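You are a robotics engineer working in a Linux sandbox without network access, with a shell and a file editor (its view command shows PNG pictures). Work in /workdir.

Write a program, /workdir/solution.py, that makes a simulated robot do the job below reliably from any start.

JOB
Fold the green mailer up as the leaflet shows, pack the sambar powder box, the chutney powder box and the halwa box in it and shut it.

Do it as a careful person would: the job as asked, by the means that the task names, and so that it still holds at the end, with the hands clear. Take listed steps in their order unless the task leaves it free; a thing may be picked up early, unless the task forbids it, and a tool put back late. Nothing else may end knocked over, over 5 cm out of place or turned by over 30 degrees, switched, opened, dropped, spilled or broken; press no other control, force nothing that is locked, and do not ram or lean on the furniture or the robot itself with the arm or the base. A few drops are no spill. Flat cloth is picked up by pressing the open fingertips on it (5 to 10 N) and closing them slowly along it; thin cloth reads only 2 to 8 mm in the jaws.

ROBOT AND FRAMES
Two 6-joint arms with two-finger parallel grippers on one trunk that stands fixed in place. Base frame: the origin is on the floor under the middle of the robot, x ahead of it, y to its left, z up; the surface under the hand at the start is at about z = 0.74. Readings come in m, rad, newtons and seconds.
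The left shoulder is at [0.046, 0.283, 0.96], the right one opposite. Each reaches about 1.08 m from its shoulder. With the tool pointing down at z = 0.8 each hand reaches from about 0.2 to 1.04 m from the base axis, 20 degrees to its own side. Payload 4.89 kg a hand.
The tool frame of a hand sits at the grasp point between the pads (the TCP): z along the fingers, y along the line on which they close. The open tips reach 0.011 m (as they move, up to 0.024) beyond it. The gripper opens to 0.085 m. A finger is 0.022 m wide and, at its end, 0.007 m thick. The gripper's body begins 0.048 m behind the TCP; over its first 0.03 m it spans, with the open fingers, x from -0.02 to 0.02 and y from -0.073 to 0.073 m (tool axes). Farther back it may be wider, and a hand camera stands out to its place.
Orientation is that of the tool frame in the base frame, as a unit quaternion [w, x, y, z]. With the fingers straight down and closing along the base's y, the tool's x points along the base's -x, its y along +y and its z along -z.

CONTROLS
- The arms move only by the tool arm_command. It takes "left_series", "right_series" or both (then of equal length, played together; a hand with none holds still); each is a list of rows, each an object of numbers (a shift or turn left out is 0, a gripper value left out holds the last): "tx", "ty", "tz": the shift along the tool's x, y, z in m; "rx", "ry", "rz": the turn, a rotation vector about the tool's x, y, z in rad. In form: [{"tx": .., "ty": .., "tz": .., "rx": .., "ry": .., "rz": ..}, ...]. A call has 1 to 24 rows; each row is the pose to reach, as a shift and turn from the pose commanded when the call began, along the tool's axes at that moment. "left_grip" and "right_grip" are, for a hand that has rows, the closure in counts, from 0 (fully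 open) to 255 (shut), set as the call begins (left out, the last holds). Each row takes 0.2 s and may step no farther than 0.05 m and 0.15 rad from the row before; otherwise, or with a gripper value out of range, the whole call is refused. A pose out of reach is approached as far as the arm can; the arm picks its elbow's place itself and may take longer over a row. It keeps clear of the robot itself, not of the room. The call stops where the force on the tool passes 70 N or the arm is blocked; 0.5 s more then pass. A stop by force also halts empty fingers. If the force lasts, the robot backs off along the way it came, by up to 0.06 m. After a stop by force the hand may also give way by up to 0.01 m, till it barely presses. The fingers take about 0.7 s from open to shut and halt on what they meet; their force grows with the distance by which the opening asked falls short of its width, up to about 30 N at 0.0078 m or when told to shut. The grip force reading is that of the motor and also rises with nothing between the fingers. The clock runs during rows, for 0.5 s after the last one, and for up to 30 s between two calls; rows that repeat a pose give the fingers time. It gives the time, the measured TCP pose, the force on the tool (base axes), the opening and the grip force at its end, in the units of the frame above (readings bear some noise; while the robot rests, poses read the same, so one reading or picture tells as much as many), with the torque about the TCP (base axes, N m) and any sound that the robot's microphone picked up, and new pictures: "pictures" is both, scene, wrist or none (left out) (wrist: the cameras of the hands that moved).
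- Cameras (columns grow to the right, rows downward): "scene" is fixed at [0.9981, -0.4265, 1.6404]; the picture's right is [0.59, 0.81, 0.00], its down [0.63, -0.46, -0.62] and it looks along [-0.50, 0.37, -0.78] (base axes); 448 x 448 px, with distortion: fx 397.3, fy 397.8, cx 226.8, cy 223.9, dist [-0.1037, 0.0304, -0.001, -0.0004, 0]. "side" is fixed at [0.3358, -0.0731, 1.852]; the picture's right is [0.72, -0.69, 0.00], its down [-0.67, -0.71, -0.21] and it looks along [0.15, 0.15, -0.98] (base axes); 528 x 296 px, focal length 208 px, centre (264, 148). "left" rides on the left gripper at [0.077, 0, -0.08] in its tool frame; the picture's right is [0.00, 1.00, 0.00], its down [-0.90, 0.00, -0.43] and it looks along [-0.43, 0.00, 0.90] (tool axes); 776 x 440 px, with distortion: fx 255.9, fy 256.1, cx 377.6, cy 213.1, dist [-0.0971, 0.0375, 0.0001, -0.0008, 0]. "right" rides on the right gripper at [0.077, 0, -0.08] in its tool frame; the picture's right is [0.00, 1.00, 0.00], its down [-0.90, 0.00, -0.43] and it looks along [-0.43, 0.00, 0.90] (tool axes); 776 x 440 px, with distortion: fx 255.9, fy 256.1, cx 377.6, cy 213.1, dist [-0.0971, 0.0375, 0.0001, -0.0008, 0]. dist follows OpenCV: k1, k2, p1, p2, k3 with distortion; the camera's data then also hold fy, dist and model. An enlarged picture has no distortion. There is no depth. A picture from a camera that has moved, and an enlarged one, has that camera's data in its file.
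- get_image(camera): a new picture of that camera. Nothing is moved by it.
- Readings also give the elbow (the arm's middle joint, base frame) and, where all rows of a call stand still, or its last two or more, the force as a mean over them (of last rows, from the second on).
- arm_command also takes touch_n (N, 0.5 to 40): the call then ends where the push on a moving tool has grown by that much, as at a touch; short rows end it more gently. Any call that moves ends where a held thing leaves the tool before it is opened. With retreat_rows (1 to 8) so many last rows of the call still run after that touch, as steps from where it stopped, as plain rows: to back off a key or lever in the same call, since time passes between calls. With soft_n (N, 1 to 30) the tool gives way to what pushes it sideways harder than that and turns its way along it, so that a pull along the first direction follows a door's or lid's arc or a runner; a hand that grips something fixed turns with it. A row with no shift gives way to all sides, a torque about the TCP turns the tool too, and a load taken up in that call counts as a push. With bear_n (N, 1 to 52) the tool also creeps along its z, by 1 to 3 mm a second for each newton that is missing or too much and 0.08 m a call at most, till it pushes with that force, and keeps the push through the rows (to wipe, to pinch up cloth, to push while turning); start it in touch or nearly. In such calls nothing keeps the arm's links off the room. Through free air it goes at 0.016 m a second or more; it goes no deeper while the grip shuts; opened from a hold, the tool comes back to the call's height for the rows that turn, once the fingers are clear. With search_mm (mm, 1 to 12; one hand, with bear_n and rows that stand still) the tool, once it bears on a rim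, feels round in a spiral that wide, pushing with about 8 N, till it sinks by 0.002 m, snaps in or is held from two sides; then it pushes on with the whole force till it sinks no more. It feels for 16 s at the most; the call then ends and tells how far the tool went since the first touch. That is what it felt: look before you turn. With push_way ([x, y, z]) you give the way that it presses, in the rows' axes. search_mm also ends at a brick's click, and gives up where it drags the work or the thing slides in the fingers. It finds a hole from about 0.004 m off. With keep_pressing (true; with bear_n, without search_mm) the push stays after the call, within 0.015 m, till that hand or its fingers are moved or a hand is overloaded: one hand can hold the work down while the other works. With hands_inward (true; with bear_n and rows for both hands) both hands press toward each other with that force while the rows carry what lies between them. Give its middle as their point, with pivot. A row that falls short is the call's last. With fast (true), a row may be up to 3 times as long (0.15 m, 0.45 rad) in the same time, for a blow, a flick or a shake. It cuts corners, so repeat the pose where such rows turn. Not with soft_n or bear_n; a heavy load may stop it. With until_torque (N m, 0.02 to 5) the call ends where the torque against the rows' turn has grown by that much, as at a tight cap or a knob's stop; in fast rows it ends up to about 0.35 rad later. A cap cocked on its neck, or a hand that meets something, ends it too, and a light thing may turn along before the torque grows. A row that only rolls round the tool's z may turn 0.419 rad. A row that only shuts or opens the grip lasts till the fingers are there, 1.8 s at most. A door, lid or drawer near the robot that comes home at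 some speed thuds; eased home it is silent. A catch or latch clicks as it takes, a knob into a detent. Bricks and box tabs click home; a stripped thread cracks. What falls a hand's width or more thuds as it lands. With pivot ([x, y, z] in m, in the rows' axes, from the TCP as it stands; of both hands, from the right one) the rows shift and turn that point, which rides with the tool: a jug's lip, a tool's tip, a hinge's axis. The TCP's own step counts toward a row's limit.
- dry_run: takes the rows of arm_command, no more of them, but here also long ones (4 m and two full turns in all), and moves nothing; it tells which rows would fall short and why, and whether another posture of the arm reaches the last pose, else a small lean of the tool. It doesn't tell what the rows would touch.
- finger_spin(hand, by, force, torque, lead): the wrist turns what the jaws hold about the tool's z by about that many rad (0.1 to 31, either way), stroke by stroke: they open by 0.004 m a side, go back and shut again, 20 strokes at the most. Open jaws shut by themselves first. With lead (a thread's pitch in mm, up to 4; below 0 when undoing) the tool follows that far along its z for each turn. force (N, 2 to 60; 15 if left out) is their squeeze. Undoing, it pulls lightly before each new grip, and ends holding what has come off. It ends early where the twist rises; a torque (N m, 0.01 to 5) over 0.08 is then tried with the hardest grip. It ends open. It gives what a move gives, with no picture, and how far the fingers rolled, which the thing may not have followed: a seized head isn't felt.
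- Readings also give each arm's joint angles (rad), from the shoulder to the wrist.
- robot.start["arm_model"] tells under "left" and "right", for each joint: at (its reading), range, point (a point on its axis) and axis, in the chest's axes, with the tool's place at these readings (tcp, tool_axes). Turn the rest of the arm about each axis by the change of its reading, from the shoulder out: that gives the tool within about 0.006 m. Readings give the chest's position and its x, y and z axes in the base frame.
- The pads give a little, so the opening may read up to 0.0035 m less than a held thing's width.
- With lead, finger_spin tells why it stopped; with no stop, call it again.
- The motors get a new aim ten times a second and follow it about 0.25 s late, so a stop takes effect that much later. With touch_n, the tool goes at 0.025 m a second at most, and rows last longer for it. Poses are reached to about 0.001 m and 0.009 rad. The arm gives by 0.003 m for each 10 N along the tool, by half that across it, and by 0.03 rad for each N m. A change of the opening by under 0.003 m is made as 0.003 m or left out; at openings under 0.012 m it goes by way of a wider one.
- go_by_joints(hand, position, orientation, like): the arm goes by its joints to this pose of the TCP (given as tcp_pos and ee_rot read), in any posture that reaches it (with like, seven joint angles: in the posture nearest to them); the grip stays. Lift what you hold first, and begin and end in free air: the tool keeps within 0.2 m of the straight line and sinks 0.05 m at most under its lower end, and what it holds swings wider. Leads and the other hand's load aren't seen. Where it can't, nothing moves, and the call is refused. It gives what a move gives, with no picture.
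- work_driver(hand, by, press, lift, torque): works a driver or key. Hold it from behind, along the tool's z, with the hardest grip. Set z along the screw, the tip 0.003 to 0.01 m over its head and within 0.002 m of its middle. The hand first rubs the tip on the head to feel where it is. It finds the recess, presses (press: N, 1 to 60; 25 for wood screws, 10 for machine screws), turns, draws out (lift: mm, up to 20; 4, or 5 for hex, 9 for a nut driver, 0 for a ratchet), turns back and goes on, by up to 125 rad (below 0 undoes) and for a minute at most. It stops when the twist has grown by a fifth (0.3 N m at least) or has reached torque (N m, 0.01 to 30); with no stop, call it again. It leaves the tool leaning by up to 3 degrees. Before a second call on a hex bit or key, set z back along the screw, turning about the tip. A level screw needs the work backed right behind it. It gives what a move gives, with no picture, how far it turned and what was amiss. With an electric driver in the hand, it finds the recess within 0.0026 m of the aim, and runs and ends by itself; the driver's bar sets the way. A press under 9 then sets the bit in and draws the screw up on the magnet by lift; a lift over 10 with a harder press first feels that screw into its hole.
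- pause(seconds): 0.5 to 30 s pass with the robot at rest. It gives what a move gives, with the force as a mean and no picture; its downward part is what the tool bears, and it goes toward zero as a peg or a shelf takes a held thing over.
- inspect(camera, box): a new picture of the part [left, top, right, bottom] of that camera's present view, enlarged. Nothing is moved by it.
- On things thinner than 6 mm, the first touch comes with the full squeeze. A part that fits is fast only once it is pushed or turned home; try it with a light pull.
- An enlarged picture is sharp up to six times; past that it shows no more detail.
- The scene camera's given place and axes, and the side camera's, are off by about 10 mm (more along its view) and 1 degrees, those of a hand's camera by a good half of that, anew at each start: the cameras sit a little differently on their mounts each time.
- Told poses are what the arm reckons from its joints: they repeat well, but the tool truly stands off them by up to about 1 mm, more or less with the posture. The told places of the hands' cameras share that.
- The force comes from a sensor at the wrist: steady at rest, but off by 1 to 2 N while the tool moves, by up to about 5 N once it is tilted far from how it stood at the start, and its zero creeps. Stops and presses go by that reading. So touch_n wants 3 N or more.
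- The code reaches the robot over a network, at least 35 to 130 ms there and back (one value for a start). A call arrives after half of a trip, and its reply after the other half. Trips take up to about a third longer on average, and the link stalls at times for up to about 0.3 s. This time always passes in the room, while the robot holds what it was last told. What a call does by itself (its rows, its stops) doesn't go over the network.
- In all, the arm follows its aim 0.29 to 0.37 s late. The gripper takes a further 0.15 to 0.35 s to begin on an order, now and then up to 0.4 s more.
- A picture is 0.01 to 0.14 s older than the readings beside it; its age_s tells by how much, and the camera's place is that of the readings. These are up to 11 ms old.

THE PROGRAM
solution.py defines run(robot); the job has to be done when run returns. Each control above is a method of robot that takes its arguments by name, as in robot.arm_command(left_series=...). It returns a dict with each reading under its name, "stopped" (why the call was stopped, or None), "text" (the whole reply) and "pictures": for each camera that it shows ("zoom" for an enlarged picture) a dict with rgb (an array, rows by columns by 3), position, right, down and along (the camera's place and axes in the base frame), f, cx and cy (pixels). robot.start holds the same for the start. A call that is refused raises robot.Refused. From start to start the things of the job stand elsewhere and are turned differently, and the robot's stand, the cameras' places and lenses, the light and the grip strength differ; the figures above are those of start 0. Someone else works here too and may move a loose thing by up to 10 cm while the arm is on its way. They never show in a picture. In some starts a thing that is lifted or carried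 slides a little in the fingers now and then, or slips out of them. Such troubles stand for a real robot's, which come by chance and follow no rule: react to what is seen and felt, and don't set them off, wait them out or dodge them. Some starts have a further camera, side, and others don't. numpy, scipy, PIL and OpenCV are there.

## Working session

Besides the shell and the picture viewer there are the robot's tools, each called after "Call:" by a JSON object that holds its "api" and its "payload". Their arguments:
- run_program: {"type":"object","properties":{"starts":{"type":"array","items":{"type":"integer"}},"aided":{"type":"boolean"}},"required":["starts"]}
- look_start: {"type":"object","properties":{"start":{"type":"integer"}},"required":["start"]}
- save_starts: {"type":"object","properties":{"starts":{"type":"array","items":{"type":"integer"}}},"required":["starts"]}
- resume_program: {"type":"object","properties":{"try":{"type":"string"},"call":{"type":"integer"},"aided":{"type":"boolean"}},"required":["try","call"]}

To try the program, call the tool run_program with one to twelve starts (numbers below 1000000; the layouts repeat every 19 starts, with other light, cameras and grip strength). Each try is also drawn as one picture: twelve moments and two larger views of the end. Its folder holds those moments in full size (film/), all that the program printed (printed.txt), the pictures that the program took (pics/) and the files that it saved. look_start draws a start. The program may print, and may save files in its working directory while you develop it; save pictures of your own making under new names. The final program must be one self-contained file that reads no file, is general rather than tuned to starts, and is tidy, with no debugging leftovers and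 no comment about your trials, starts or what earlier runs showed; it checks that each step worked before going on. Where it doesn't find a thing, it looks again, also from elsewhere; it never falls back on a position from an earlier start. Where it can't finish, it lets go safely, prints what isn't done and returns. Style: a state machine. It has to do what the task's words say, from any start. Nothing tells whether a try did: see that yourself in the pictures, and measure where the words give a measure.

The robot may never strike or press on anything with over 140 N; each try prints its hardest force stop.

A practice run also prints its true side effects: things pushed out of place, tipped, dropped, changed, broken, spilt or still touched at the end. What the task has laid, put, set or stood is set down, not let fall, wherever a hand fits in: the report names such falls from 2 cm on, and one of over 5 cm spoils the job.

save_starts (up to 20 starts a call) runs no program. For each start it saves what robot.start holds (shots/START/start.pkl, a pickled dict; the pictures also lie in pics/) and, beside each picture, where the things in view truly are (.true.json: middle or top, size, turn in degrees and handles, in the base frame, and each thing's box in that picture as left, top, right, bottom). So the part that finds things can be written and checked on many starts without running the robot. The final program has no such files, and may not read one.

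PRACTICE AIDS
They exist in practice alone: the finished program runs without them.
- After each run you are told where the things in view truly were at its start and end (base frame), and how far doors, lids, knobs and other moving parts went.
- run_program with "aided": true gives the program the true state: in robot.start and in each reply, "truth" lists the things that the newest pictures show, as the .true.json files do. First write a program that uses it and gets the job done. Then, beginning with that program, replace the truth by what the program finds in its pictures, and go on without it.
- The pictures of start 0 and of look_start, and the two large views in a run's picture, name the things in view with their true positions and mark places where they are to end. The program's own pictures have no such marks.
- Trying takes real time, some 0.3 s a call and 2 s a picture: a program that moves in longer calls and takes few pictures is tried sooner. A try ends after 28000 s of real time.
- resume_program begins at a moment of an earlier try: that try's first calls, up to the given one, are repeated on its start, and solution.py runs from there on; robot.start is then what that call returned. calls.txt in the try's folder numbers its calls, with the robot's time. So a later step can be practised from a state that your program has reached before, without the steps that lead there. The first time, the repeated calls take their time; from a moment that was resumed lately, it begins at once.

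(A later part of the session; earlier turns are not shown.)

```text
truly, parts that move: green mailer tuck flap turns from 90 (shut) to 0 (open) degrees: -0 at the start, -0 to 110.2 on the way, 88.6 at the end; green mailer lid turns from 90 (shut) to 0 (open) degrees: -0 at the start, -0.6 to 91 on the way, 91 at the end; green mailer front wall turns from 90 (shut) to 0 (open) degrees: 0 at the start, 0 to 145 on the way, 89.2 at the end; green mailer right front ear turns from 90 (shut) to 0 (open) degrees: -0 at the start, -23.6 to 153 on the way, 89.5 at the end; green mailer right lid wing turns from 90 (shut) to 0 (open) degrees: 0 at the start, 0 to 162 on the way, 95.2 at the end; green mailer left lid wing turns from 90 (shut) to 0 (open) degrees: 0 at the start, 0 to 160.5 on the way, 94.5 at the end; green mailer right outer wall turns from 90 (shut) to 0 (open) degrees: -0 at the start, -0 to 90.4 on the way, 89.6 at the end; green mailer left front ear turns from 90 (shut) to 0 (open) degrees: -0 at the start, -23.6 to 149.5 on the way, 89.5 at the end
The mailer is folded, packed and shut.

start 212: the program ran to its end; ended at 796 s after 423 calls; force stops 0; side effects: none; picture: runs/062_start212/film.png
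truly, at the start (base frame, m): green mailer middle [0.471, 0.149, 0.741], turned 165.0 degrees; sambar powder box middle [0.472, 0.345, 0.75], turned 138.0 degrees; green mailer inside top [0.47, 0.145, 0.743], turned 165.0 degrees; chutney powder box middle [0.641, 0.326, 0.75], turned -23.0 degrees; halwa box middle [0.325, -0.226, 0.75], turned 158.0 degrees; green mailer left lid wing middle [0.54, -0.059, 0.741], turned to 0.0 degrees (shut 90.0, open 0.0); green mailer left back ear middle [0.575, 0.028, 0.741], turned to 0.0 degrees (shut 90.0, open 0.0); green mailer left inner wall middle [0.673, 0.095, 0.741], turned to 0.0 degrees (shut 90.0, open 0.0); green mailer left wall top middle [0.64, 0.104, 0.741], turned to 0.0 degrees (shut 90.0, open 0.0); green mailer left outer wall middle [0.606, 0.113, 0.741], turned to -0.0 degrees (shut 90.0, open 0.0); leaflet middle [0.885, 0.052, 0.873], turned -85.0 degrees; green mailer lid middle [0.424, -0.027, 0.741], turned to -0.0 degrees (shut 90.0, open 0.0); green mailer back wall middle [0.447, 0.06, 0.741], turned to -0.0 degrees (shut 90.0, open 0.0); green mailer tuck flap middle [0.401, -0.111, 0.741], turned to -0.0 degrees (shut 90.0, open 0.0); green mailer left front ear middle [0.622, 0.203, 0.741], turned to -0.0 degrees (shut 90.0, open 0.0); green mailer right front ear middle [0.367, 0.271, 0.741], turned to -0.0 degrees (shut 90.0, open 0.0)
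truly, at the end (base frame, m): green mailer middle [0.469, 0.0, 0.741], turned -92.0 degrees; sambar powder box middle [0.475, 0.055, 0.753], turned 178.0 degrees; green mailer inside top [0.473, 0.0, 0.743], turned -92.0 degrees; chutney powder box middle [0.475, -0.054, 0.753], turned 3.0 degrees; halwa box middle [0.475, 0.001, 0.753], turned 178.0 degrees; green mailer right wall top middle [0.466, -0.105, 0.804], turned to 92.7 degrees (shut 90.0, open 0.0); green mailer left wall top middle [0.472, 0.106, 0.804], turned to 91.3 degrees (shut 90.0, open 0.0); green mailer right front ear middle [0.432, -0.104, 0.772], turned to 89.5 degrees (shut 90.0, open 0.0); green mailer right lid wing middle [0.467, -0.095, 0.779], turned to 93.3 degrees (shut 90.0, open 0.0); green mailer left front ear middle [0.438, 0.106, 0.772], turned to 89.5 degrees (shut 90.0, open 0.0); green mailer left lid wing middle [0.472, 0.096, 0.779], turned to 93.9 degrees (shut 90.0, open 0.0); green mailer right outer wall middle [0.466, -0.108, 0.773], turned to 89.6 degrees (shut 90.0, open 0.0); green mailer right inner wall middle [0.466, -0.101, 0.773], turned to 86.6 degrees (shut 90.0, open 0.0); green mailer left outer wall middle [0.472, 0.109, 0.773], turned to 89.6 degrees (shut 90.0, open 0.0); green mailer lid middle [0.469, 0.0, 0.802], turned to 91.1 degrees (shut 90.0, open 0.0); green mailer left inner wall middle [0.472, 0.102, 0.773], turned to 88.0 degrees (shut 90.0, open 0.0)
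truly, parts that move: green mailer left lid wing turns from 90 (shut) to 0 (open) degrees: 0 at the start, 0 to 159.9 on the way, 93.9 at the end; green mailer left back ear turns from 90 (shut) to 0 (open) degrees: 0 at the start, -27.8 to 151.4 on the way, 89.5 at the end; green mailer left inner wall turns from 90 (shut) to 0 (open) degrees: 0 at the start, 0 to 109.7 on the way, 88 at the end; green mailer left wall top turns from 90 (shut) to 0 (open) degrees: 0 at the start, -0.2 to 99.5 on the way, 91.3 at the end; green mailer left outer wall turns from 90 (shut) to 0 (open) degrees: -0 at the start, -0.1 to 90.3 on the way, 89.6 at the end; green mailer lid turns from 90 (shut) to 0 (open) degrees: -0 at the start, -0.6 to 91.1 on the way, 91.1 at the end; green mailer back wall turns from 90 (shut) to 0 (open) degrees: -0 at the start, -0.1 to 148.1 on the way, 91.2 at the end; green mailer tuck flap turns from 90 (shut) to 0 (open) degrees: -0 at the start, -0.2 to 110.7 on the way, 88.5 at the end
The mailer is folded, packed and shut.

start 213: the program ran to its end; ended at 722 s after 380 calls; force stops 0; side effects: none; picture: runs/062_start213/film.png
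truly, at the start (base frame, m): green mailer middle [0.522, 0.135, 0.741], turned -136.0 degrees; sambar powder box middle [0.401, 0.419, 0.75], turned 109.0 degrees; green mailer inside top [0.525, 0.132, 0.743], turned -136.0 degrees; chutney powder box middle [0.7, 0.496, 0.75], turned -141.0 degrees; halwa box middle [0.462, -0.2, 0.75], turned 127.0 degrees; green mailer right lid wing middle [0.564, -0.08, 0.741], turned to 0.0 degrees (shut 90.0, open 0.0); green mailer right back ear middle [0.491, -0.022, 0.741], turned to 0.0 degrees (shut 90.0, open 0.0); green mailer back wall middle [0.586, 0.069, 0.741], turned to -0.0 degrees (shut 90.0, open 0.0); green mailer lid middle [0.65, 0.005, 0.741], turned to -0.0 degrees (shut 90.0, open 0.0); green mailer right outer wall middle [0.422, 0.037, 0.741], turned to -0.0 degrees (shut 90.0, open 0.0); green mailer tuck flap middle [0.71, -0.057, 0.741], turned to -0.0 degrees (shut 90.0, open 0.0); green mailer right wall top middle [0.397, 0.013, 0.741], turned to -0.0 degrees (shut 90.0, open 0.0); green mailer right inner wall middle [0.373, -0.011, 0.741], turned to 0.0 degrees (shut 90.0, open 0.0); green mailer left lid wing middle [0.736, 0.088, 0.741], turned to 0.0 degrees (shut 90.0, open 0.0); green mailer left back ear middle [0.68, 0.163, 0.741], turned to 0.0 degrees (shut 90.0, open 0.0); green mailer right front ear middle [0.364, 0.107, 0.741], turned to -0.0 degrees (shut 90.0, open 0.0)
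truly, at the end (base frame, m): green mailer middle [0.473, 0.004, 0.741], turned -89.0 degrees; sambar powder box middle [0.479, 0.062, 0.753], turned 177.0 degrees; green mailer inside top [0.477, 0.004, 0.743], turned -89.0 degrees; chutney powder box middle [0.483, -0.052, 0.753], turned -173.0 degrees; halwa box middle [0.472, 0.005, 0.753], turned -178.0 degrees; green mailer left wall top middle [0.471, 0.109, 0.804], turned to 93.4 degrees (shut 90.0, open 0.0); green mailer right wall top middle [0.476, -0.101, 0.804], turned to 92.7 degrees (shut 90.0, open 0.0); green mailer left front ear middle [0.437, 0.109, 0.772], turned to 89.5 degrees (shut 90.0, open 0.0); green mailer left lid wing middle [0.471, 0.099, 0.779], turned to 96.6 degrees (shut 90.0, open 0.0); green mailer right front ear middle [0.442, -0.102, 0.772], turned to 89.5 degrees (shut 90.0, open 0.0); green mailer right lid wing middle [0.476, -0.091, 0.779], turned to 93.2 degrees (shut 90.0, open 0.0); green mailer left outer wall middle [0.471, 0.113, 0.773], turned to 89.6 degrees (shut 90.0, open 0.0); green mailer left inner wall middle [0.471, 0.106, 0.773], turned to 86.0 degrees (shut 90.0, open 0.0); green mailer right outer wall middle [0.476, -0.104, 0.773], turned to 89.6 degrees (shut 90.0, open 0.0); green mailer lid middle [0.474, 0.004, 0.802], turned to 91.1 degrees (shut 90.0, open 0.0); green mailer right inner wall middle [0.476, -0.097, 0.773], turned to 86.6 degrees (shut 90.0, open 0.0)
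truly, parts that move: green mailer right lid wing turns from 90 (shut) to 0 (open) degrees: 0 at the start, 0 to 158.3 on the way, 93.2 at the end; green mailer right back ear turns from 90 (shut) to 0 (open) degrees: 0 at the start, -11.3 to 146.1 on the way, 89.5 at the end; green mailer back wall turns from 90 (shut) to 0 (open) degrees: -0 at the start, -0.1 to 147.6 on the way, 91.2 at the end; green mailer lid turns from 90 (shut) to 0 (open) degrees: -0 at the start, -0 to 91.1 on the way, 91.1 at the end; green mailer right outer wall turns from 90 (shut) to 0 (open) degrees: -0 at the start, -0 to 90.3 on the way, 89.6 at the end; green mailer tuck flap turns from 90 (shut) to 0 (open) degrees: -0 at the start, -0 to 111.3 on the way, 88.5 at the end; green mailer right wall top turns from 90 (shut) to 0 (open) degrees: -0 at the start, -0.2 to 94.7 on the way, 92.7 at the end; green mailer right inner wall turns from 90 (shut) to 0 (open) degrees: 0 at the start, 0 to 110.8 on the way, 86.6 at the end
The mailer is folded, packed and shut.

start 214: the program ran to its end; ended at 761 s after 410 calls; force stops 0; side effects: none; picture: runs/062_start214/film.png
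truly, at the start (base frame, m): green mailer middle [0.387, 0.007, 0.741], turned -92.0 degrees; sambar powder box middle [0.532, 0.44, 0.75], turned 75.0 degrees; green mailer inside top [0.391, 0.007, 0.743], turned -92.0 degrees; chutney powder box middle [0.54, 0.324, 0.75], turned 85.0 degrees; halwa box middle [0.378, -0.364, 0.75], turned -172.0 degrees; green mailer left lid wing middle [0.575, 0.12, 0.741], turned to 0.0 degrees (shut 90.0, open 0.0); green mailer left back ear middle [0.483, 0.135, 0.741], turned to 0.0 degrees (shut 90.0, open 0.0); green mailer left inner wall middle [0.395, 0.216, 0.741], turned to 0.0 degrees (shut 90.0, open 0.0); green mailer left wall top middle [0.394, 0.182, 0.741], turned to 0.0 degrees (shut 90.0, open 0.0); green mailer right lid wing middle [0.565, -0.121, 0.741], turned to 0.0 degrees (shut 90.0, open 0.0); green mailer left outer wall middle [0.393, 0.147, 0.741], turned to -0.0 degrees (shut 90.0, open 0.0); green mailer right back ear middle [0.472, -0.128, 0.741], turned to 0.0 degrees (shut 90.0, open 0.0); green mailer lid middle [0.569, 0.0, 0.741], turned to -0.0 degrees (shut 90.0, open 0.0); green mailer tuck flap middle [0.656, -0.004, 0.741], turned to -0.0 degrees (shut 90.0, open 0.0); green mailer right wall top middle [0.38, -0.168, 0.741], turned to 0.0 degrees (shut 90.0, open 0.0); green mailer back wall middle [0.479, 0.003, 0.741], turned to -0.0 degrees (shut 90.0, open 0.0)
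truly, at the end (base frame, m): green mailer middle [0.467, 0.0, 0.741], turned -91.0 degrees; green mailer inside top [0.471, 0.0, 0.743], turned -91.0 degrees; halwa box middle [0.47, -0.001, 0.753], turned -180.0 degrees; green mailer right wall top middle [0.466, -0.105, 0.804], turned to 93.7 degrees (shut 90.0, open 0.0); green mailer left wall top middle [0.468, 0.105, 0.804], turned to 93.1 degrees (shut 90.0, open 0.0); green mailer right front ear middle [0.432, -0.105, 0.772], turned to 89.5 degrees (shut 90.0, open 0.0); green mailer right lid wing middle [0.466, -0.095, 0.779], turned to 93.5 degrees (shut 90.0, open 0.0); green mailer left lid wing middle [0.468, 0.095, 0.779], turned to 96.4 degrees (shut 90.0, open 0.0); green mailer right outer wall middle [0.466, -0.108, 0.773], turned to 89.6 degrees (shut 90.0, open 0.0); green mailer left outer wall middle [0.468, 0.109, 0.773], turned to 89.6 degrees (shut 90.0, open 0.0); green mailer lid middle [0.467, 0.0, 0.802], turned to 91.1 degrees (shut 90.0, open 0.0); green mailer right inner wall middle [0.466, -0.101, 0.773], turned to 85.6 degrees (shut 90.0, open 0.0); green mailer left inner wall middle [0.468, 0.102, 0.773], turned to 86.2 degrees (shut 90.0, open 0.0); green mailer right back ear middle [0.499, -0.105, 0.771], turned to 89.5 degrees (shut 90.0, open 0.0); green mailer left back ear middle [0.501, 0.105, 0.771], turned to 89.5 degrees (shut 90.0, open 0.0); green mailer front wall middle [0.406, 0.001, 0.773], turned to 89.2 degrees (shut 90.0, open 0.0)
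truly, parts that move: green mailer left lid wing turns from 90 (shut) to 0 (open) degrees: 0 at the start, 0 to 163.6 on the way, 96.4 at the end; green mailer left back ear turns from 90 (shut) to 0 (open) degrees: 0 at the start, -27.8 to 153.2 on the way, 89.5 at the end; green mailer left inner wall turns from 90 (shut) to 0 (open) degrees: 0 at the start, 0 to 110.5 on the way, 86.2 at the end; green mailer left wall top turns from 90 (shut) to 0 (open) degrees: 0 at the start, -0.2 to 99.5 on the way, 93.1 at the end; green mailer right lid wing turns from 90 (shut) to 0 (open) degrees: 0 at the start, 0 to 159.3 on the way, 93.5 at the end; green mailer left outer wall turns from 90 (shut) to 0 (open) degrees: -0 at the start, -0.1 to 90.3 on the way, 89.6 at the end; green mailer right back ear turns from 90 (shut) to 0 (open) degrees: 0 at the start, -11.7 to 149.9 on the way, 89.5 at the end; green mailer lid turns from 90 (shut) to 0 (open) degrees: -0 at the start, -0.7 to 91.1 on the way, 91.1 at the end
The mailer is folded, packed and shut.

start 215: the program ran to its end; ended at 784 s after 407 calls; force stops 0; side effects: none; picture: runs/062_start215/film.png
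truly, at the start (base frame, m): green mailer middle [0.487, 0.069, 0.741], turned -173.0 degrees; sambar powder box middle [0.415, 0.256, 0.75], turned 151.0 degrees; green mailer inside top [0.488, 0.065, 0.743], turned -173.0 degrees; chutney powder box middle [0.417, 0.399, 0.75], turned -63.0 degrees; halwa box middle [0.337, -0.437, 0.75], turned 161.0 degrees; green mailer left front ear middle [0.608, 0.174, 0.741], turned to -0.0 degrees (shut 90.0, open 0.0); green mailer front wall middle [0.477, 0.16, 0.741], turned to 0.0 degrees (shut 90.0, open 0.0); green mailer left outer wall middle [0.626, 0.085, 0.741], turned to -0.0 degrees (shut 90.0, open 0.0); green mailer lid middle [0.508, -0.112, 0.741], turned to -0.0 degrees (shut 90.0, open 0.0); green mailer left wall top middle [0.661, 0.089, 0.741], turned to 0.0 degrees (shut 90.0, open 0.0); green mailer left lid wing middle [0.628, -0.1, 0.741], turned to 0.0 degrees (shut 90.0, open 0.0); green mailer back wall middle [0.498, -0.023, 0.741], turned to -0.0 degrees (shut 90.0, open 0.0); green mailer left inner wall middle [0.695, 0.093, 0.741], turned to 0.0 degrees (shut 90.0, open 0.0); green mailer left back ear middle [0.629, -0.006, 0.741], turned to 0.0 degrees (shut 90.0, open 0.0); green mailer tuck flap middle [0.518, -0.199, 0.741], turned to -0.0 degrees (shut 90.0, open 0.0); leaflet middle [0.83, -0.116, 0.873], turned -91.0 degrees
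truly, at the end (base frame, m): green mailer middle [0.468, 0.001, 0.741], turned -90.0 degrees; sambar powder box middle [0.476, 0.059, 0.753], turned 176.0 degrees; green mailer inside top [0.472, 0.001, 0.743], turned -90.0 degrees; chutney powder box middle [0.475, -0.055, 0.753], turned 5.0 degrees; halwa box middle [0.468, 0.002, 0.753], turned 179.0 degrees; green mailer right wall top middle [0.468, -0.104, 0.804], turned to 92.8 degrees (shut 90.0, open 0.0); green mailer left wall top middle [0.468, 0.107, 0.804], turned to 93.8 degrees (shut 90.0, open 0.0); green mailer right front ear middle [0.435, -0.104, 0.772], turned to 89.5 degrees (shut 90.0, open 0.0); green mailer left front ear middle [0.434, 0.106, 0.772], turned to 89.5 degrees (shut 90.0, open 0.0); green mailer right lid wing middle [0.469, -0.094, 0.779], turned to 94.4 degrees (shut 90.0, open 0.0); green mailer left lid wing middle [0.468, 0.096, 0.779], turned to 96.0 degrees (shut 90.0, open 0.0); green mailer right outer wall middle [0.468, -0.107, 0.773], turned to 89.6 degrees (shut 90.0, open 0.0); green mailer left outer wall middle [0.468, 0.11, 0.773], turned to 89.6 degrees (shut 90.0, open 0.0); green mailer right inner wall middle [0.468, -0.1, 0.773], turned to 86.6 degrees (shut 90.0, open 0.0); green mailer lid middle [0.469, 0.001, 0.802], turned to 91.1 degrees (shut 90.0, open 0.0); green mailer left inner wall middle [0.468, 0.103, 0.773], turned to 85.6 degrees (shut 90.0, open 0.0)
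truly, parts that move: green mailer left front ear turns from 90 (shut) to 0 (open) degrees: -0 at the start, -24.9 to 151.5 on the way, 89.5 at the end; green mailer front wall turns from 90 (shut) to 0 (open) degrees: 0 at the start, 0 to 145.4 on the way, 89.2 at the end; green mailer left outer wall turns from 90 (shut) to 0 (open) degrees: -0 at the start, -0.1 to 90.3 on the way, 89.6 at the end; green mailer lid turns from 90 (shut) to 0 (open) degrees: -0 at the start, -2.8 to 91.1 on the way, 91.1 at the end; green mailer left wall top turns from 90 (shut) to 0 (open) degrees: 0 at the start, -0.2 to 99.4 on the way, 93.8 at the end; green mailer left lid wing turns from 90 (shut) to 0 (open) degrees: 0 at the start, 0 to 164.2 on the way, 96 at the end; green mailer back wall turns from 90 (shut) to 0 (open) degrees: -0 at the start, -0.1 to 148.7 on the way, 91.2 at the end; green mailer left inner wall turns from 90 (shut) to 0 (open) degrees: 0 at the start, 0 to 94.9 on the way, 85.6 at the end
The mailer is folded, packed and shut.

start 216: the program ran to its end; ended at 758 s after 404 calls; force stops 0; side effects: none; picture: runs/062_start216/film.png
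truly, at the start (base frame, m): green mailer middle [0.57, 0.054, 0.741], turned -108.0 degrees; sambar powder box middle [0.447, 0.299, 0.75], turned -63.0 degrees; green mailer inside top [0.573, 0.052, 0.743], turned -108.0 degrees; chutney powder box middle [0.634, 0.394, 0.75], turned 40.0 degrees; halwa box middle [0.412, -0.334, 0.75], turned 24.0 degrees; green mailer right lid wing middle [0.706, -0.118, 0.741], turned to 0.0 degrees (shut 90.0, open 0.0); green mailer right back ear middle [0.614, -0.1, 0.741], turned to 0.0 degrees (shut 90.0, open 0.0); green mailer lid middle [0.743, -0.004, 0.741], turned to -0.0 degrees (shut 90.0, open 0.0); green mailer back wall middle [0.657, 0.025, 0.741], turned to -0.0 degrees (shut 90.0, open 0.0); green mailer right outer wall middle [0.526, -0.079, 0.741], turned to 0.0 degrees (shut 90.0, open 0.0); green mailer right wall top middle [0.515, -0.112, 0.741], turned to 0.0 degrees (shut 90.0, open 0.0); green mailer right inner wall middle [0.504, -0.145, 0.741], turned to 0.0 degrees (shut 90.0, open 0.0); green mailer tuck flap middle [0.825, -0.031, 0.741], turned to -0.0 degrees (shut 90.0, open 0.0); green mailer left inner wall middle [0.635, 0.252, 0.741], turned to 0.0 degrees (shut 90.0, open 0.0); green mailer right front ear middle [0.442, -0.043, 0.741], turned to -0.0 degrees (shut 90.0, open 0.0); green mailer left front ear middle [0.525, 0.207, 0.741], turned to -0.0 degrees (shut 90.0, open 0.0)
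truly, at the end (base frame, m): green mailer middle [0.466, 0.002, 0.741], turned -91.0 degrees; sambar powder box middle [0.472, 0.061, 0.753], turned -5.0 degrees; green mailer inside top [0.47, 0.002, 0.743], turned -91.0 degrees; chutney powder box middle [0.472, -0.054, 0.753], turned 5.0 degrees; halwa box middle [0.469, 0.003, 0.753], turned -1.0 degrees; green mailer right wall top middle [0.464, -0.103, 0.804], turned to 92.9 degrees (shut 90.0, open 0.0); green mailer left wall top middle [0.468, 0.107, 0.804], turned to 93.3 degrees (shut 90.0, open 0.0); green mailer left front ear middle [0.434, 0.108, 0.772], turned to 89.5 degrees (shut 90.0, open 0.0); green mailer right front ear middle [0.43, -0.102, 0.772], turned to 89.5 degrees (shut 90.0, open 0.0); green mailer right lid wing middle [0.465, -0.093, 0.779], turned to 94.9 degrees (shut 90.0, open 0.0); green mailer left lid wing middle [0.468, 0.097, 0.779], turned to 96.2 degrees (shut 90.0, open 0.0); green mailer right outer wall middle [0.464, -0.106, 0.773], turned to 89.6 degrees (shut 90.0, open 0.0); green mailer left outer wall middle [0.468, 0.111, 0.773], turned to 89.6 degrees (shut 90.0, open 0.0); green mailer lid middle [0.467, 0.002, 0.802], turned to 91.0 degrees (shut 90.0, open 0.0); green mailer right inner wall middle [0.464, -0.099, 0.773], turned to 86.4 degrees (shut 90.0, open 0.0); green mailer left inner wall middle [0.468, 0.104, 0.773], turned to 86.1 degrees (shut 90.0, open 0.0)
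truly, parts that move: green mailer right lid wing turns from 90 (shut) to 0 (open) degrees: 0 at the start, 0 to 161.5 on the way, 94.9 at the end; green mailer right back ear turns from 90 (shut) to 0 (open) degrees: 0 at the start, -11.7 to 146.9 on the way, 89.5 at the end; green mailer lid turns from 90 (shut) to 0 (open) degrees: -0 at the start, -0 to 91 on the way, 91 at the end; green mailer back wall turns from 90 (shut) to 0 (open) degrees: -0 at the start, -0.1 to 148.1 on the way, 91.2 at the end; green mailer right outer wall turns from 90 (shut) to 0 (open) degrees: 0 at the start, 0 to 90.3 on the way, 89.6 at the end; green mailer right wall top turns from 90 (shut) to 0 (open) degrees: 0 at the start, -0.1 to 95.5 on the way, 92.9 at the end; green mailer right inner wall turns from 90 (shut) to 0 (open) degrees: 0 at the start, 0 to 109.7 on the way, 86.4 at the end; green mailer tuck flap turns from 90 (shut) to 0 (open) degrees: -0 at the start, -0 to 110.8 on the way, 88.6 at the end
The mailer is folded, packed and shut.

start 217: the program ran to its end; ended at 770 s after 419 calls; force stops 0; side effects: none; picture: runs/062_start217/film.png
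truly, at the start (base frame, m): green mailer middle [0.615, 0.05, 0.741], turned -132.0 degrees; sambar powder box middle [0.493, 0.304, 0.75], turned -60.0 degrees; green mailer inside top [0.618, 0.047, 0.743], turned -132.0 degrees; chutney powder box middle [0.643, 0.317, 0.75], turned -70.0 degrees; halwa box middle [0.654, -0.411, 0.75], turned 40.0 degrees; green mailer right back ear middle [0.595, -0.109, 0.741], turned to 0.0 degrees (shut 90.0, open 0.0); green mailer right inner wall middle [0.476, -0.106, 0.741], turned to 0.0 degrees (shut 90.0, open 0.0); green mailer right wall top middle [0.499, -0.08, 0.741], turned to 0.0 degrees (shut 90.0, open 0.0); green mailer right outer wall middle [0.522, -0.054, 0.741], turned to -0.0 degrees (shut 90.0, open 0.0); green mailer right lid wing middle [0.672, -0.162, 0.741], turned to 0.0 degrees (shut 90.0, open 0.0); green mailer left inner wall middle [0.755, 0.206, 0.741], turned to 0.0 degrees (shut 90.0, open 0.0); green mailer left front ear middle [0.635, 0.209, 0.741], turned to -0.0 degrees (shut 90.0, open 0.0); green mailer left wall top middle [0.732, 0.18, 0.741], turned to 0.0 degrees (shut 90.0, open 0.0); green mailer right front ear middle [0.46, 0.012, 0.741], turned to -0.0 degrees (shut 90.0, open 0.0); green mailer left outer wall middle [0.708, 0.154, 0.741], turned to -0.0 degrees (shut 90.0, open 0.0); green mailer back wall middle [0.684, -0.011, 0.741], turned to -0.0 degrees (shut 90.0, open 0.0)
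truly, at the end (base frame, m): green mailer middle [0.47, 0.0, 0.741], turned -91.0 degrees; sambar powder box middle [0.478, 0.058, 0.753], turned -5.0 degrees; green mailer inside top [0.474, 0.0, 0.743], turned -91.0 degrees; chutney powder box middle [0.476, -0.058, 0.753], turned 3.0 degrees; halwa box middle [0.471, 0.0, 0.753], turned -1.0 degrees; green mailer right wall top middle [0.469, -0.106, 0.804], turned to 92.6 degrees (shut 90.0, open 0.0); green mailer left wall top middle [0.471, 0.105, 0.804], turned to 93.1 degrees (shut 90.0, open 0.0); green mailer right front ear middle [0.435, -0.105, 0.772], turned to 89.5 degrees (shut 90.0, open 0.0); green mailer right lid wing middle [0.47, -0.096, 0.779], turned to 94.3 degrees (shut 90.0, open 0.0); green mailer left front ear middle [0.437, 0.105, 0.772], turned to 89.5 degrees (shut 90.0, open 0.0); green mailer left lid wing middle [0.472, 0.094, 0.779], turned to 95.2 degrees (shut 90.0, open 0.0); green mailer right outer wall middle [0.469, -0.109, 0.773], turned to 89.6 degrees (shut 90.0, open 0.0); green mailer right inner wall middle [0.469, -0.102, 0.773], turned to 86.7 degrees (shut 90.0, open 0.0); green mailer lid middle [0.471, 0.0, 0.802], turned to 91.2 degrees (shut 90.0, open 0.0); green mailer left outer wall middle [0.471, 0.108, 0.773], turned to 89.6 degrees (shut 90.0, open 0.0); green mailer left inner wall middle [0.471, 0.101, 0.773], turned to 86.2 degrees (shut 90.0, open 0.0)
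truly, parts that move: green mailer right back ear turns from 90 (shut) to 0 (open) degrees: 0 at the start, -11.7 to 149.3 on the way, 89.5 at the end; green mailer right inner wall turns from 90 (shut) to 0 (open) degrees: 0 at the start, 0 to 110 on the way, 86.7 at the end; green mailer right wall top turns from 90 (shut) to 0 (open) degrees: 0 at the start, -0.1 to 94.5 on the way, 92.6 at the end; green mailer right outer wall turns from 90 (shut) to 0 (open) degrees: -0 at the start, -0 to 90.2 on the way, 89.6 at the end; green mailer right lid wing turns from 90 (shut) to 0 (open) degrees: 0 at the start, 0 to 160.1 on the way, 94.3 at the end; green mailer left inner wall turns from 90 (shut) to 0 (open) degrees: 0 at the start, 0 to 108.6 on the way, 86.2 at the end; green mailer left front ear turns from 90 (shut) to 0 (open) degrees: -0 at the start, -24.5 to 153 on the way, 89.5 at the end; green mailer left wall top turns from 90 (shut) to 0 (open) degrees: 0 at the start, -0.2 to 99.5 on the way, 93.1 at the end
While packing the boxes: the halwa box is no longer held
The mailer is folded, packed and shut.

start 218: the program ran to its end; ended at 709 s after 390 calls; force stops 0; side effects: none; picture: runs/062_start218/film.png
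truly, at the start (base frame, m): green mailer middle [0.572, 0.027, 0.741], turned -99.0 degrees; sambar powder box middle [0.634, 0.425, 0.75], turned 13.0 degrees; green mailer inside top [0.576, 0.027, 0.743], turned -99.0 degrees; chutney powder box middle [0.406, 0.319, 0.75], turned -33.0 degrees; halwa box middle [0.499, -0.309, 0.75], turned -58.0 degrees; green mailer left inner wall middle [0.605, 0.234, 0.741], turned to 0.0 degrees (shut 90.0, open 0.0); green mailer left wall top middle [0.6, 0.2, 0.741], turned to 0.0 degrees (shut 90.0, open 0.0); green mailer left front ear middle [0.503, 0.172, 0.741], turned to -0.0 degrees (shut 90.0, open 0.0); green mailer right inner wall middle [0.539, -0.179, 0.741], turned to 0.0 degrees (shut 90.0, open 0.0); green mailer right wall top middle [0.545, -0.145, 0.741], turned to 0.0 degrees (shut 90.0, open 0.0); green mailer right outer wall middle [0.55, -0.111, 0.741], turned to -0.0 degrees (shut 90.0, open 0.0); green mailer left outer wall middle [0.594, 0.165, 0.741], turned to -0.0 degrees (shut 90.0, open 0.0); green mailer right front ear middle [0.462, -0.089, 0.741], turned to -0.0 degrees (shut 90.0, open 0.0); green mailer right back ear middle [0.641, -0.117, 0.741], turned to 0.0 degrees (shut 90.0, open 0.0); green mailer left back ear middle [0.683, 0.143, 0.741], turned to 0.0 degrees (shut 90.0, open 0.0); green mailer right lid wing middle [0.734, -0.121, 0.741], turned to 0.0 degrees (shut 90.0, open 0.0)
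truly, at the end (base frame, m): green mailer middle [0.464, 0.001, 0.741], turned -91.0 degrees; sambar powder box middle [0.468, 0.054, 0.753], turned -1.0 degrees; green mailer inside top [0.468, 0.001, 0.743], turned -91.0 degrees; chutney powder box middle [0.47, -0.054, 0.753], turned 4.0 degrees; halwa box middle [0.466, 0.001, 0.753], turned -1.0 degrees; green mailer right wall top middle [0.462, -0.104, 0.804], turned to 92.5 degrees (shut 90.0, open 0.0); green mailer left wall top middle [0.466, 0.106, 0.804], turned to 93.4 degrees (shut 90.0, open 0.0); green mailer left front ear middle [0.432, 0.107, 0.772], turned to 89.5 degrees (shut 90.0, open 0.0); green mailer right front ear middle [0.428, -0.103, 0.772], turned to 89.5 degrees (shut 90.0, open 0.0); green mailer right lid wing middle [0.462, -0.094, 0.779], turned to 95.6 degrees (shut 90.0, open 0.0); green mailer left lid wing middle [0.466, 0.096, 0.779], turned to 94.1 degrees (shut 90.0, open 0.0); green mailer right outer wall middle [0.462, -0.107, 0.773], turned to 89.6 degrees (shut 90.0, open 0.0); green mailer left outer wall middle [0.466, 0.11, 0.773], turned to 89.6 degrees (shut 90.0, open 0.0); green mailer right inner wall middle [0.462, -0.1, 0.773], turned to 86.8 degrees (shut 90.0, open 0.0); green mailer lid middle [0.464, 0.001, 0.802], turned to 91.1 degrees (shut 90.0, open 0.0); green mailer left inner wall middle [0.466, 0.102, 0.773], turned to 85.9 degrees (shut 90.0, open 0.0)
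truly, parts that move: green mailer left inner wall turns from 90 (shut) to 0 (open) degrees: 0 at the start, 0 to 110.2 on the way, 85.9 at the end; green mailer left wall top turns from 90 (shut) to 0 (open) degrees: 0 at the start, -0.2 to 99.3 on the way, 93.4 at the end; green mailer left front ear turns from 90 (shut) to 0 (open) degrees: -0 at the start, -24.6 to 150.6 on the way, 89.5 at the end; green mailer right inner wall turns from 90 (shut) to 0 (open) degrees: 0 at the start, 0 to 110.9 on the way, 86.8 at the end; green mailer right wall top turns from 90 (shut) to 0 (open) degrees: 0 at the start, -0.1 to 94.5 on the way, 92.5 at the end; green mailer right outer wall turns from 90 (shut) to 0 (open) degrees: -0 at the start, -0 to 90.4 on the way, 89.6 at the end; green mailer left outer wall turns from 90 (shut) to 0 (open) degrees: -0 at the start, -0.1 to 90.3 on the way, 89.6 at the end; green mailer right front ear turns from 90 (shut) to 0 (open) degrees: -0 at the start, -24.6 to 152.5 on the way, 89.5 at the end
The mailer is folded, packed and shut.
```

```bash
cd /workdir; for d in runs/062*; do echo "# $d"; cut -c1-200 $d/printed.txt; done
```

```text
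# runs/062_start209
While setting the boxes aside: the chutney box is no longer held
The mailer is folded, packed and shut.
# runs/062_start210
While setting the boxes aside: the sambar box is no longer held
The mailer is folded, packed and shut.
# runs/062_start211
The mailer is folded, packed and shut.
# runs/062_start212
The mailer is folded, packed and shut.
# runs/062_start213
The mailer is folded, packed and shut.
# runs/062_start214
The mailer is folded, packed and shut.
# runs/062_start215
The mailer is folded, packed and shut.
# runs/062_start216
The mailer is folded, packed and shut.
# runs/062_start217
While packing the boxes: the halwa box is no longer held
The mailer is folded, packed and shut.
# runs/062_start218
The mailer is folded, packed and shut.
```

```bash
cd /workdir && cp solution.py dev/good_062.py && ls runs/062_start214/pics | grep png | tail -24 | tr '\n' ' '; sed -n '/^33[0-9] /p;/^34[0-9] /p' runs/062_start214/calls.txt | tr '\n' ';'
```

```text
352_left.png 353_right.png 356_right.png 364_left.png 365_right.png 368_right.png 372_right.png 376_right.png 380_right.png 390_left.png 391_right.png 394_right.png 401_right.png 411_left.png 412_right.png 418_left.png 428_left.png 429_right.png 436_left.png 437_right.png 449_left.png 450_right.png 457_left.png 458_right.png 330 590.5 s pause;331 590.7 s get_image;332 593.0 s arm_command;333 595.0 s arm_command;334 596.1 s pause;335 596.2 s get_image;336 598.5 s arm_command;337 599.5 s arm_command;338 600.9 s arm_command;339 602.5 s arm_command;340 603.5 s arm_command;341 604.7 s arm_command;342 607.5 s arm_command;343 608.6 s pause;344 608.7 s get_image;345 608.8 s get_image;346 611.5 s arm_command;347 612.6 s pause;348 612.7 s get_image;349 617.9 s arm_command;
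```

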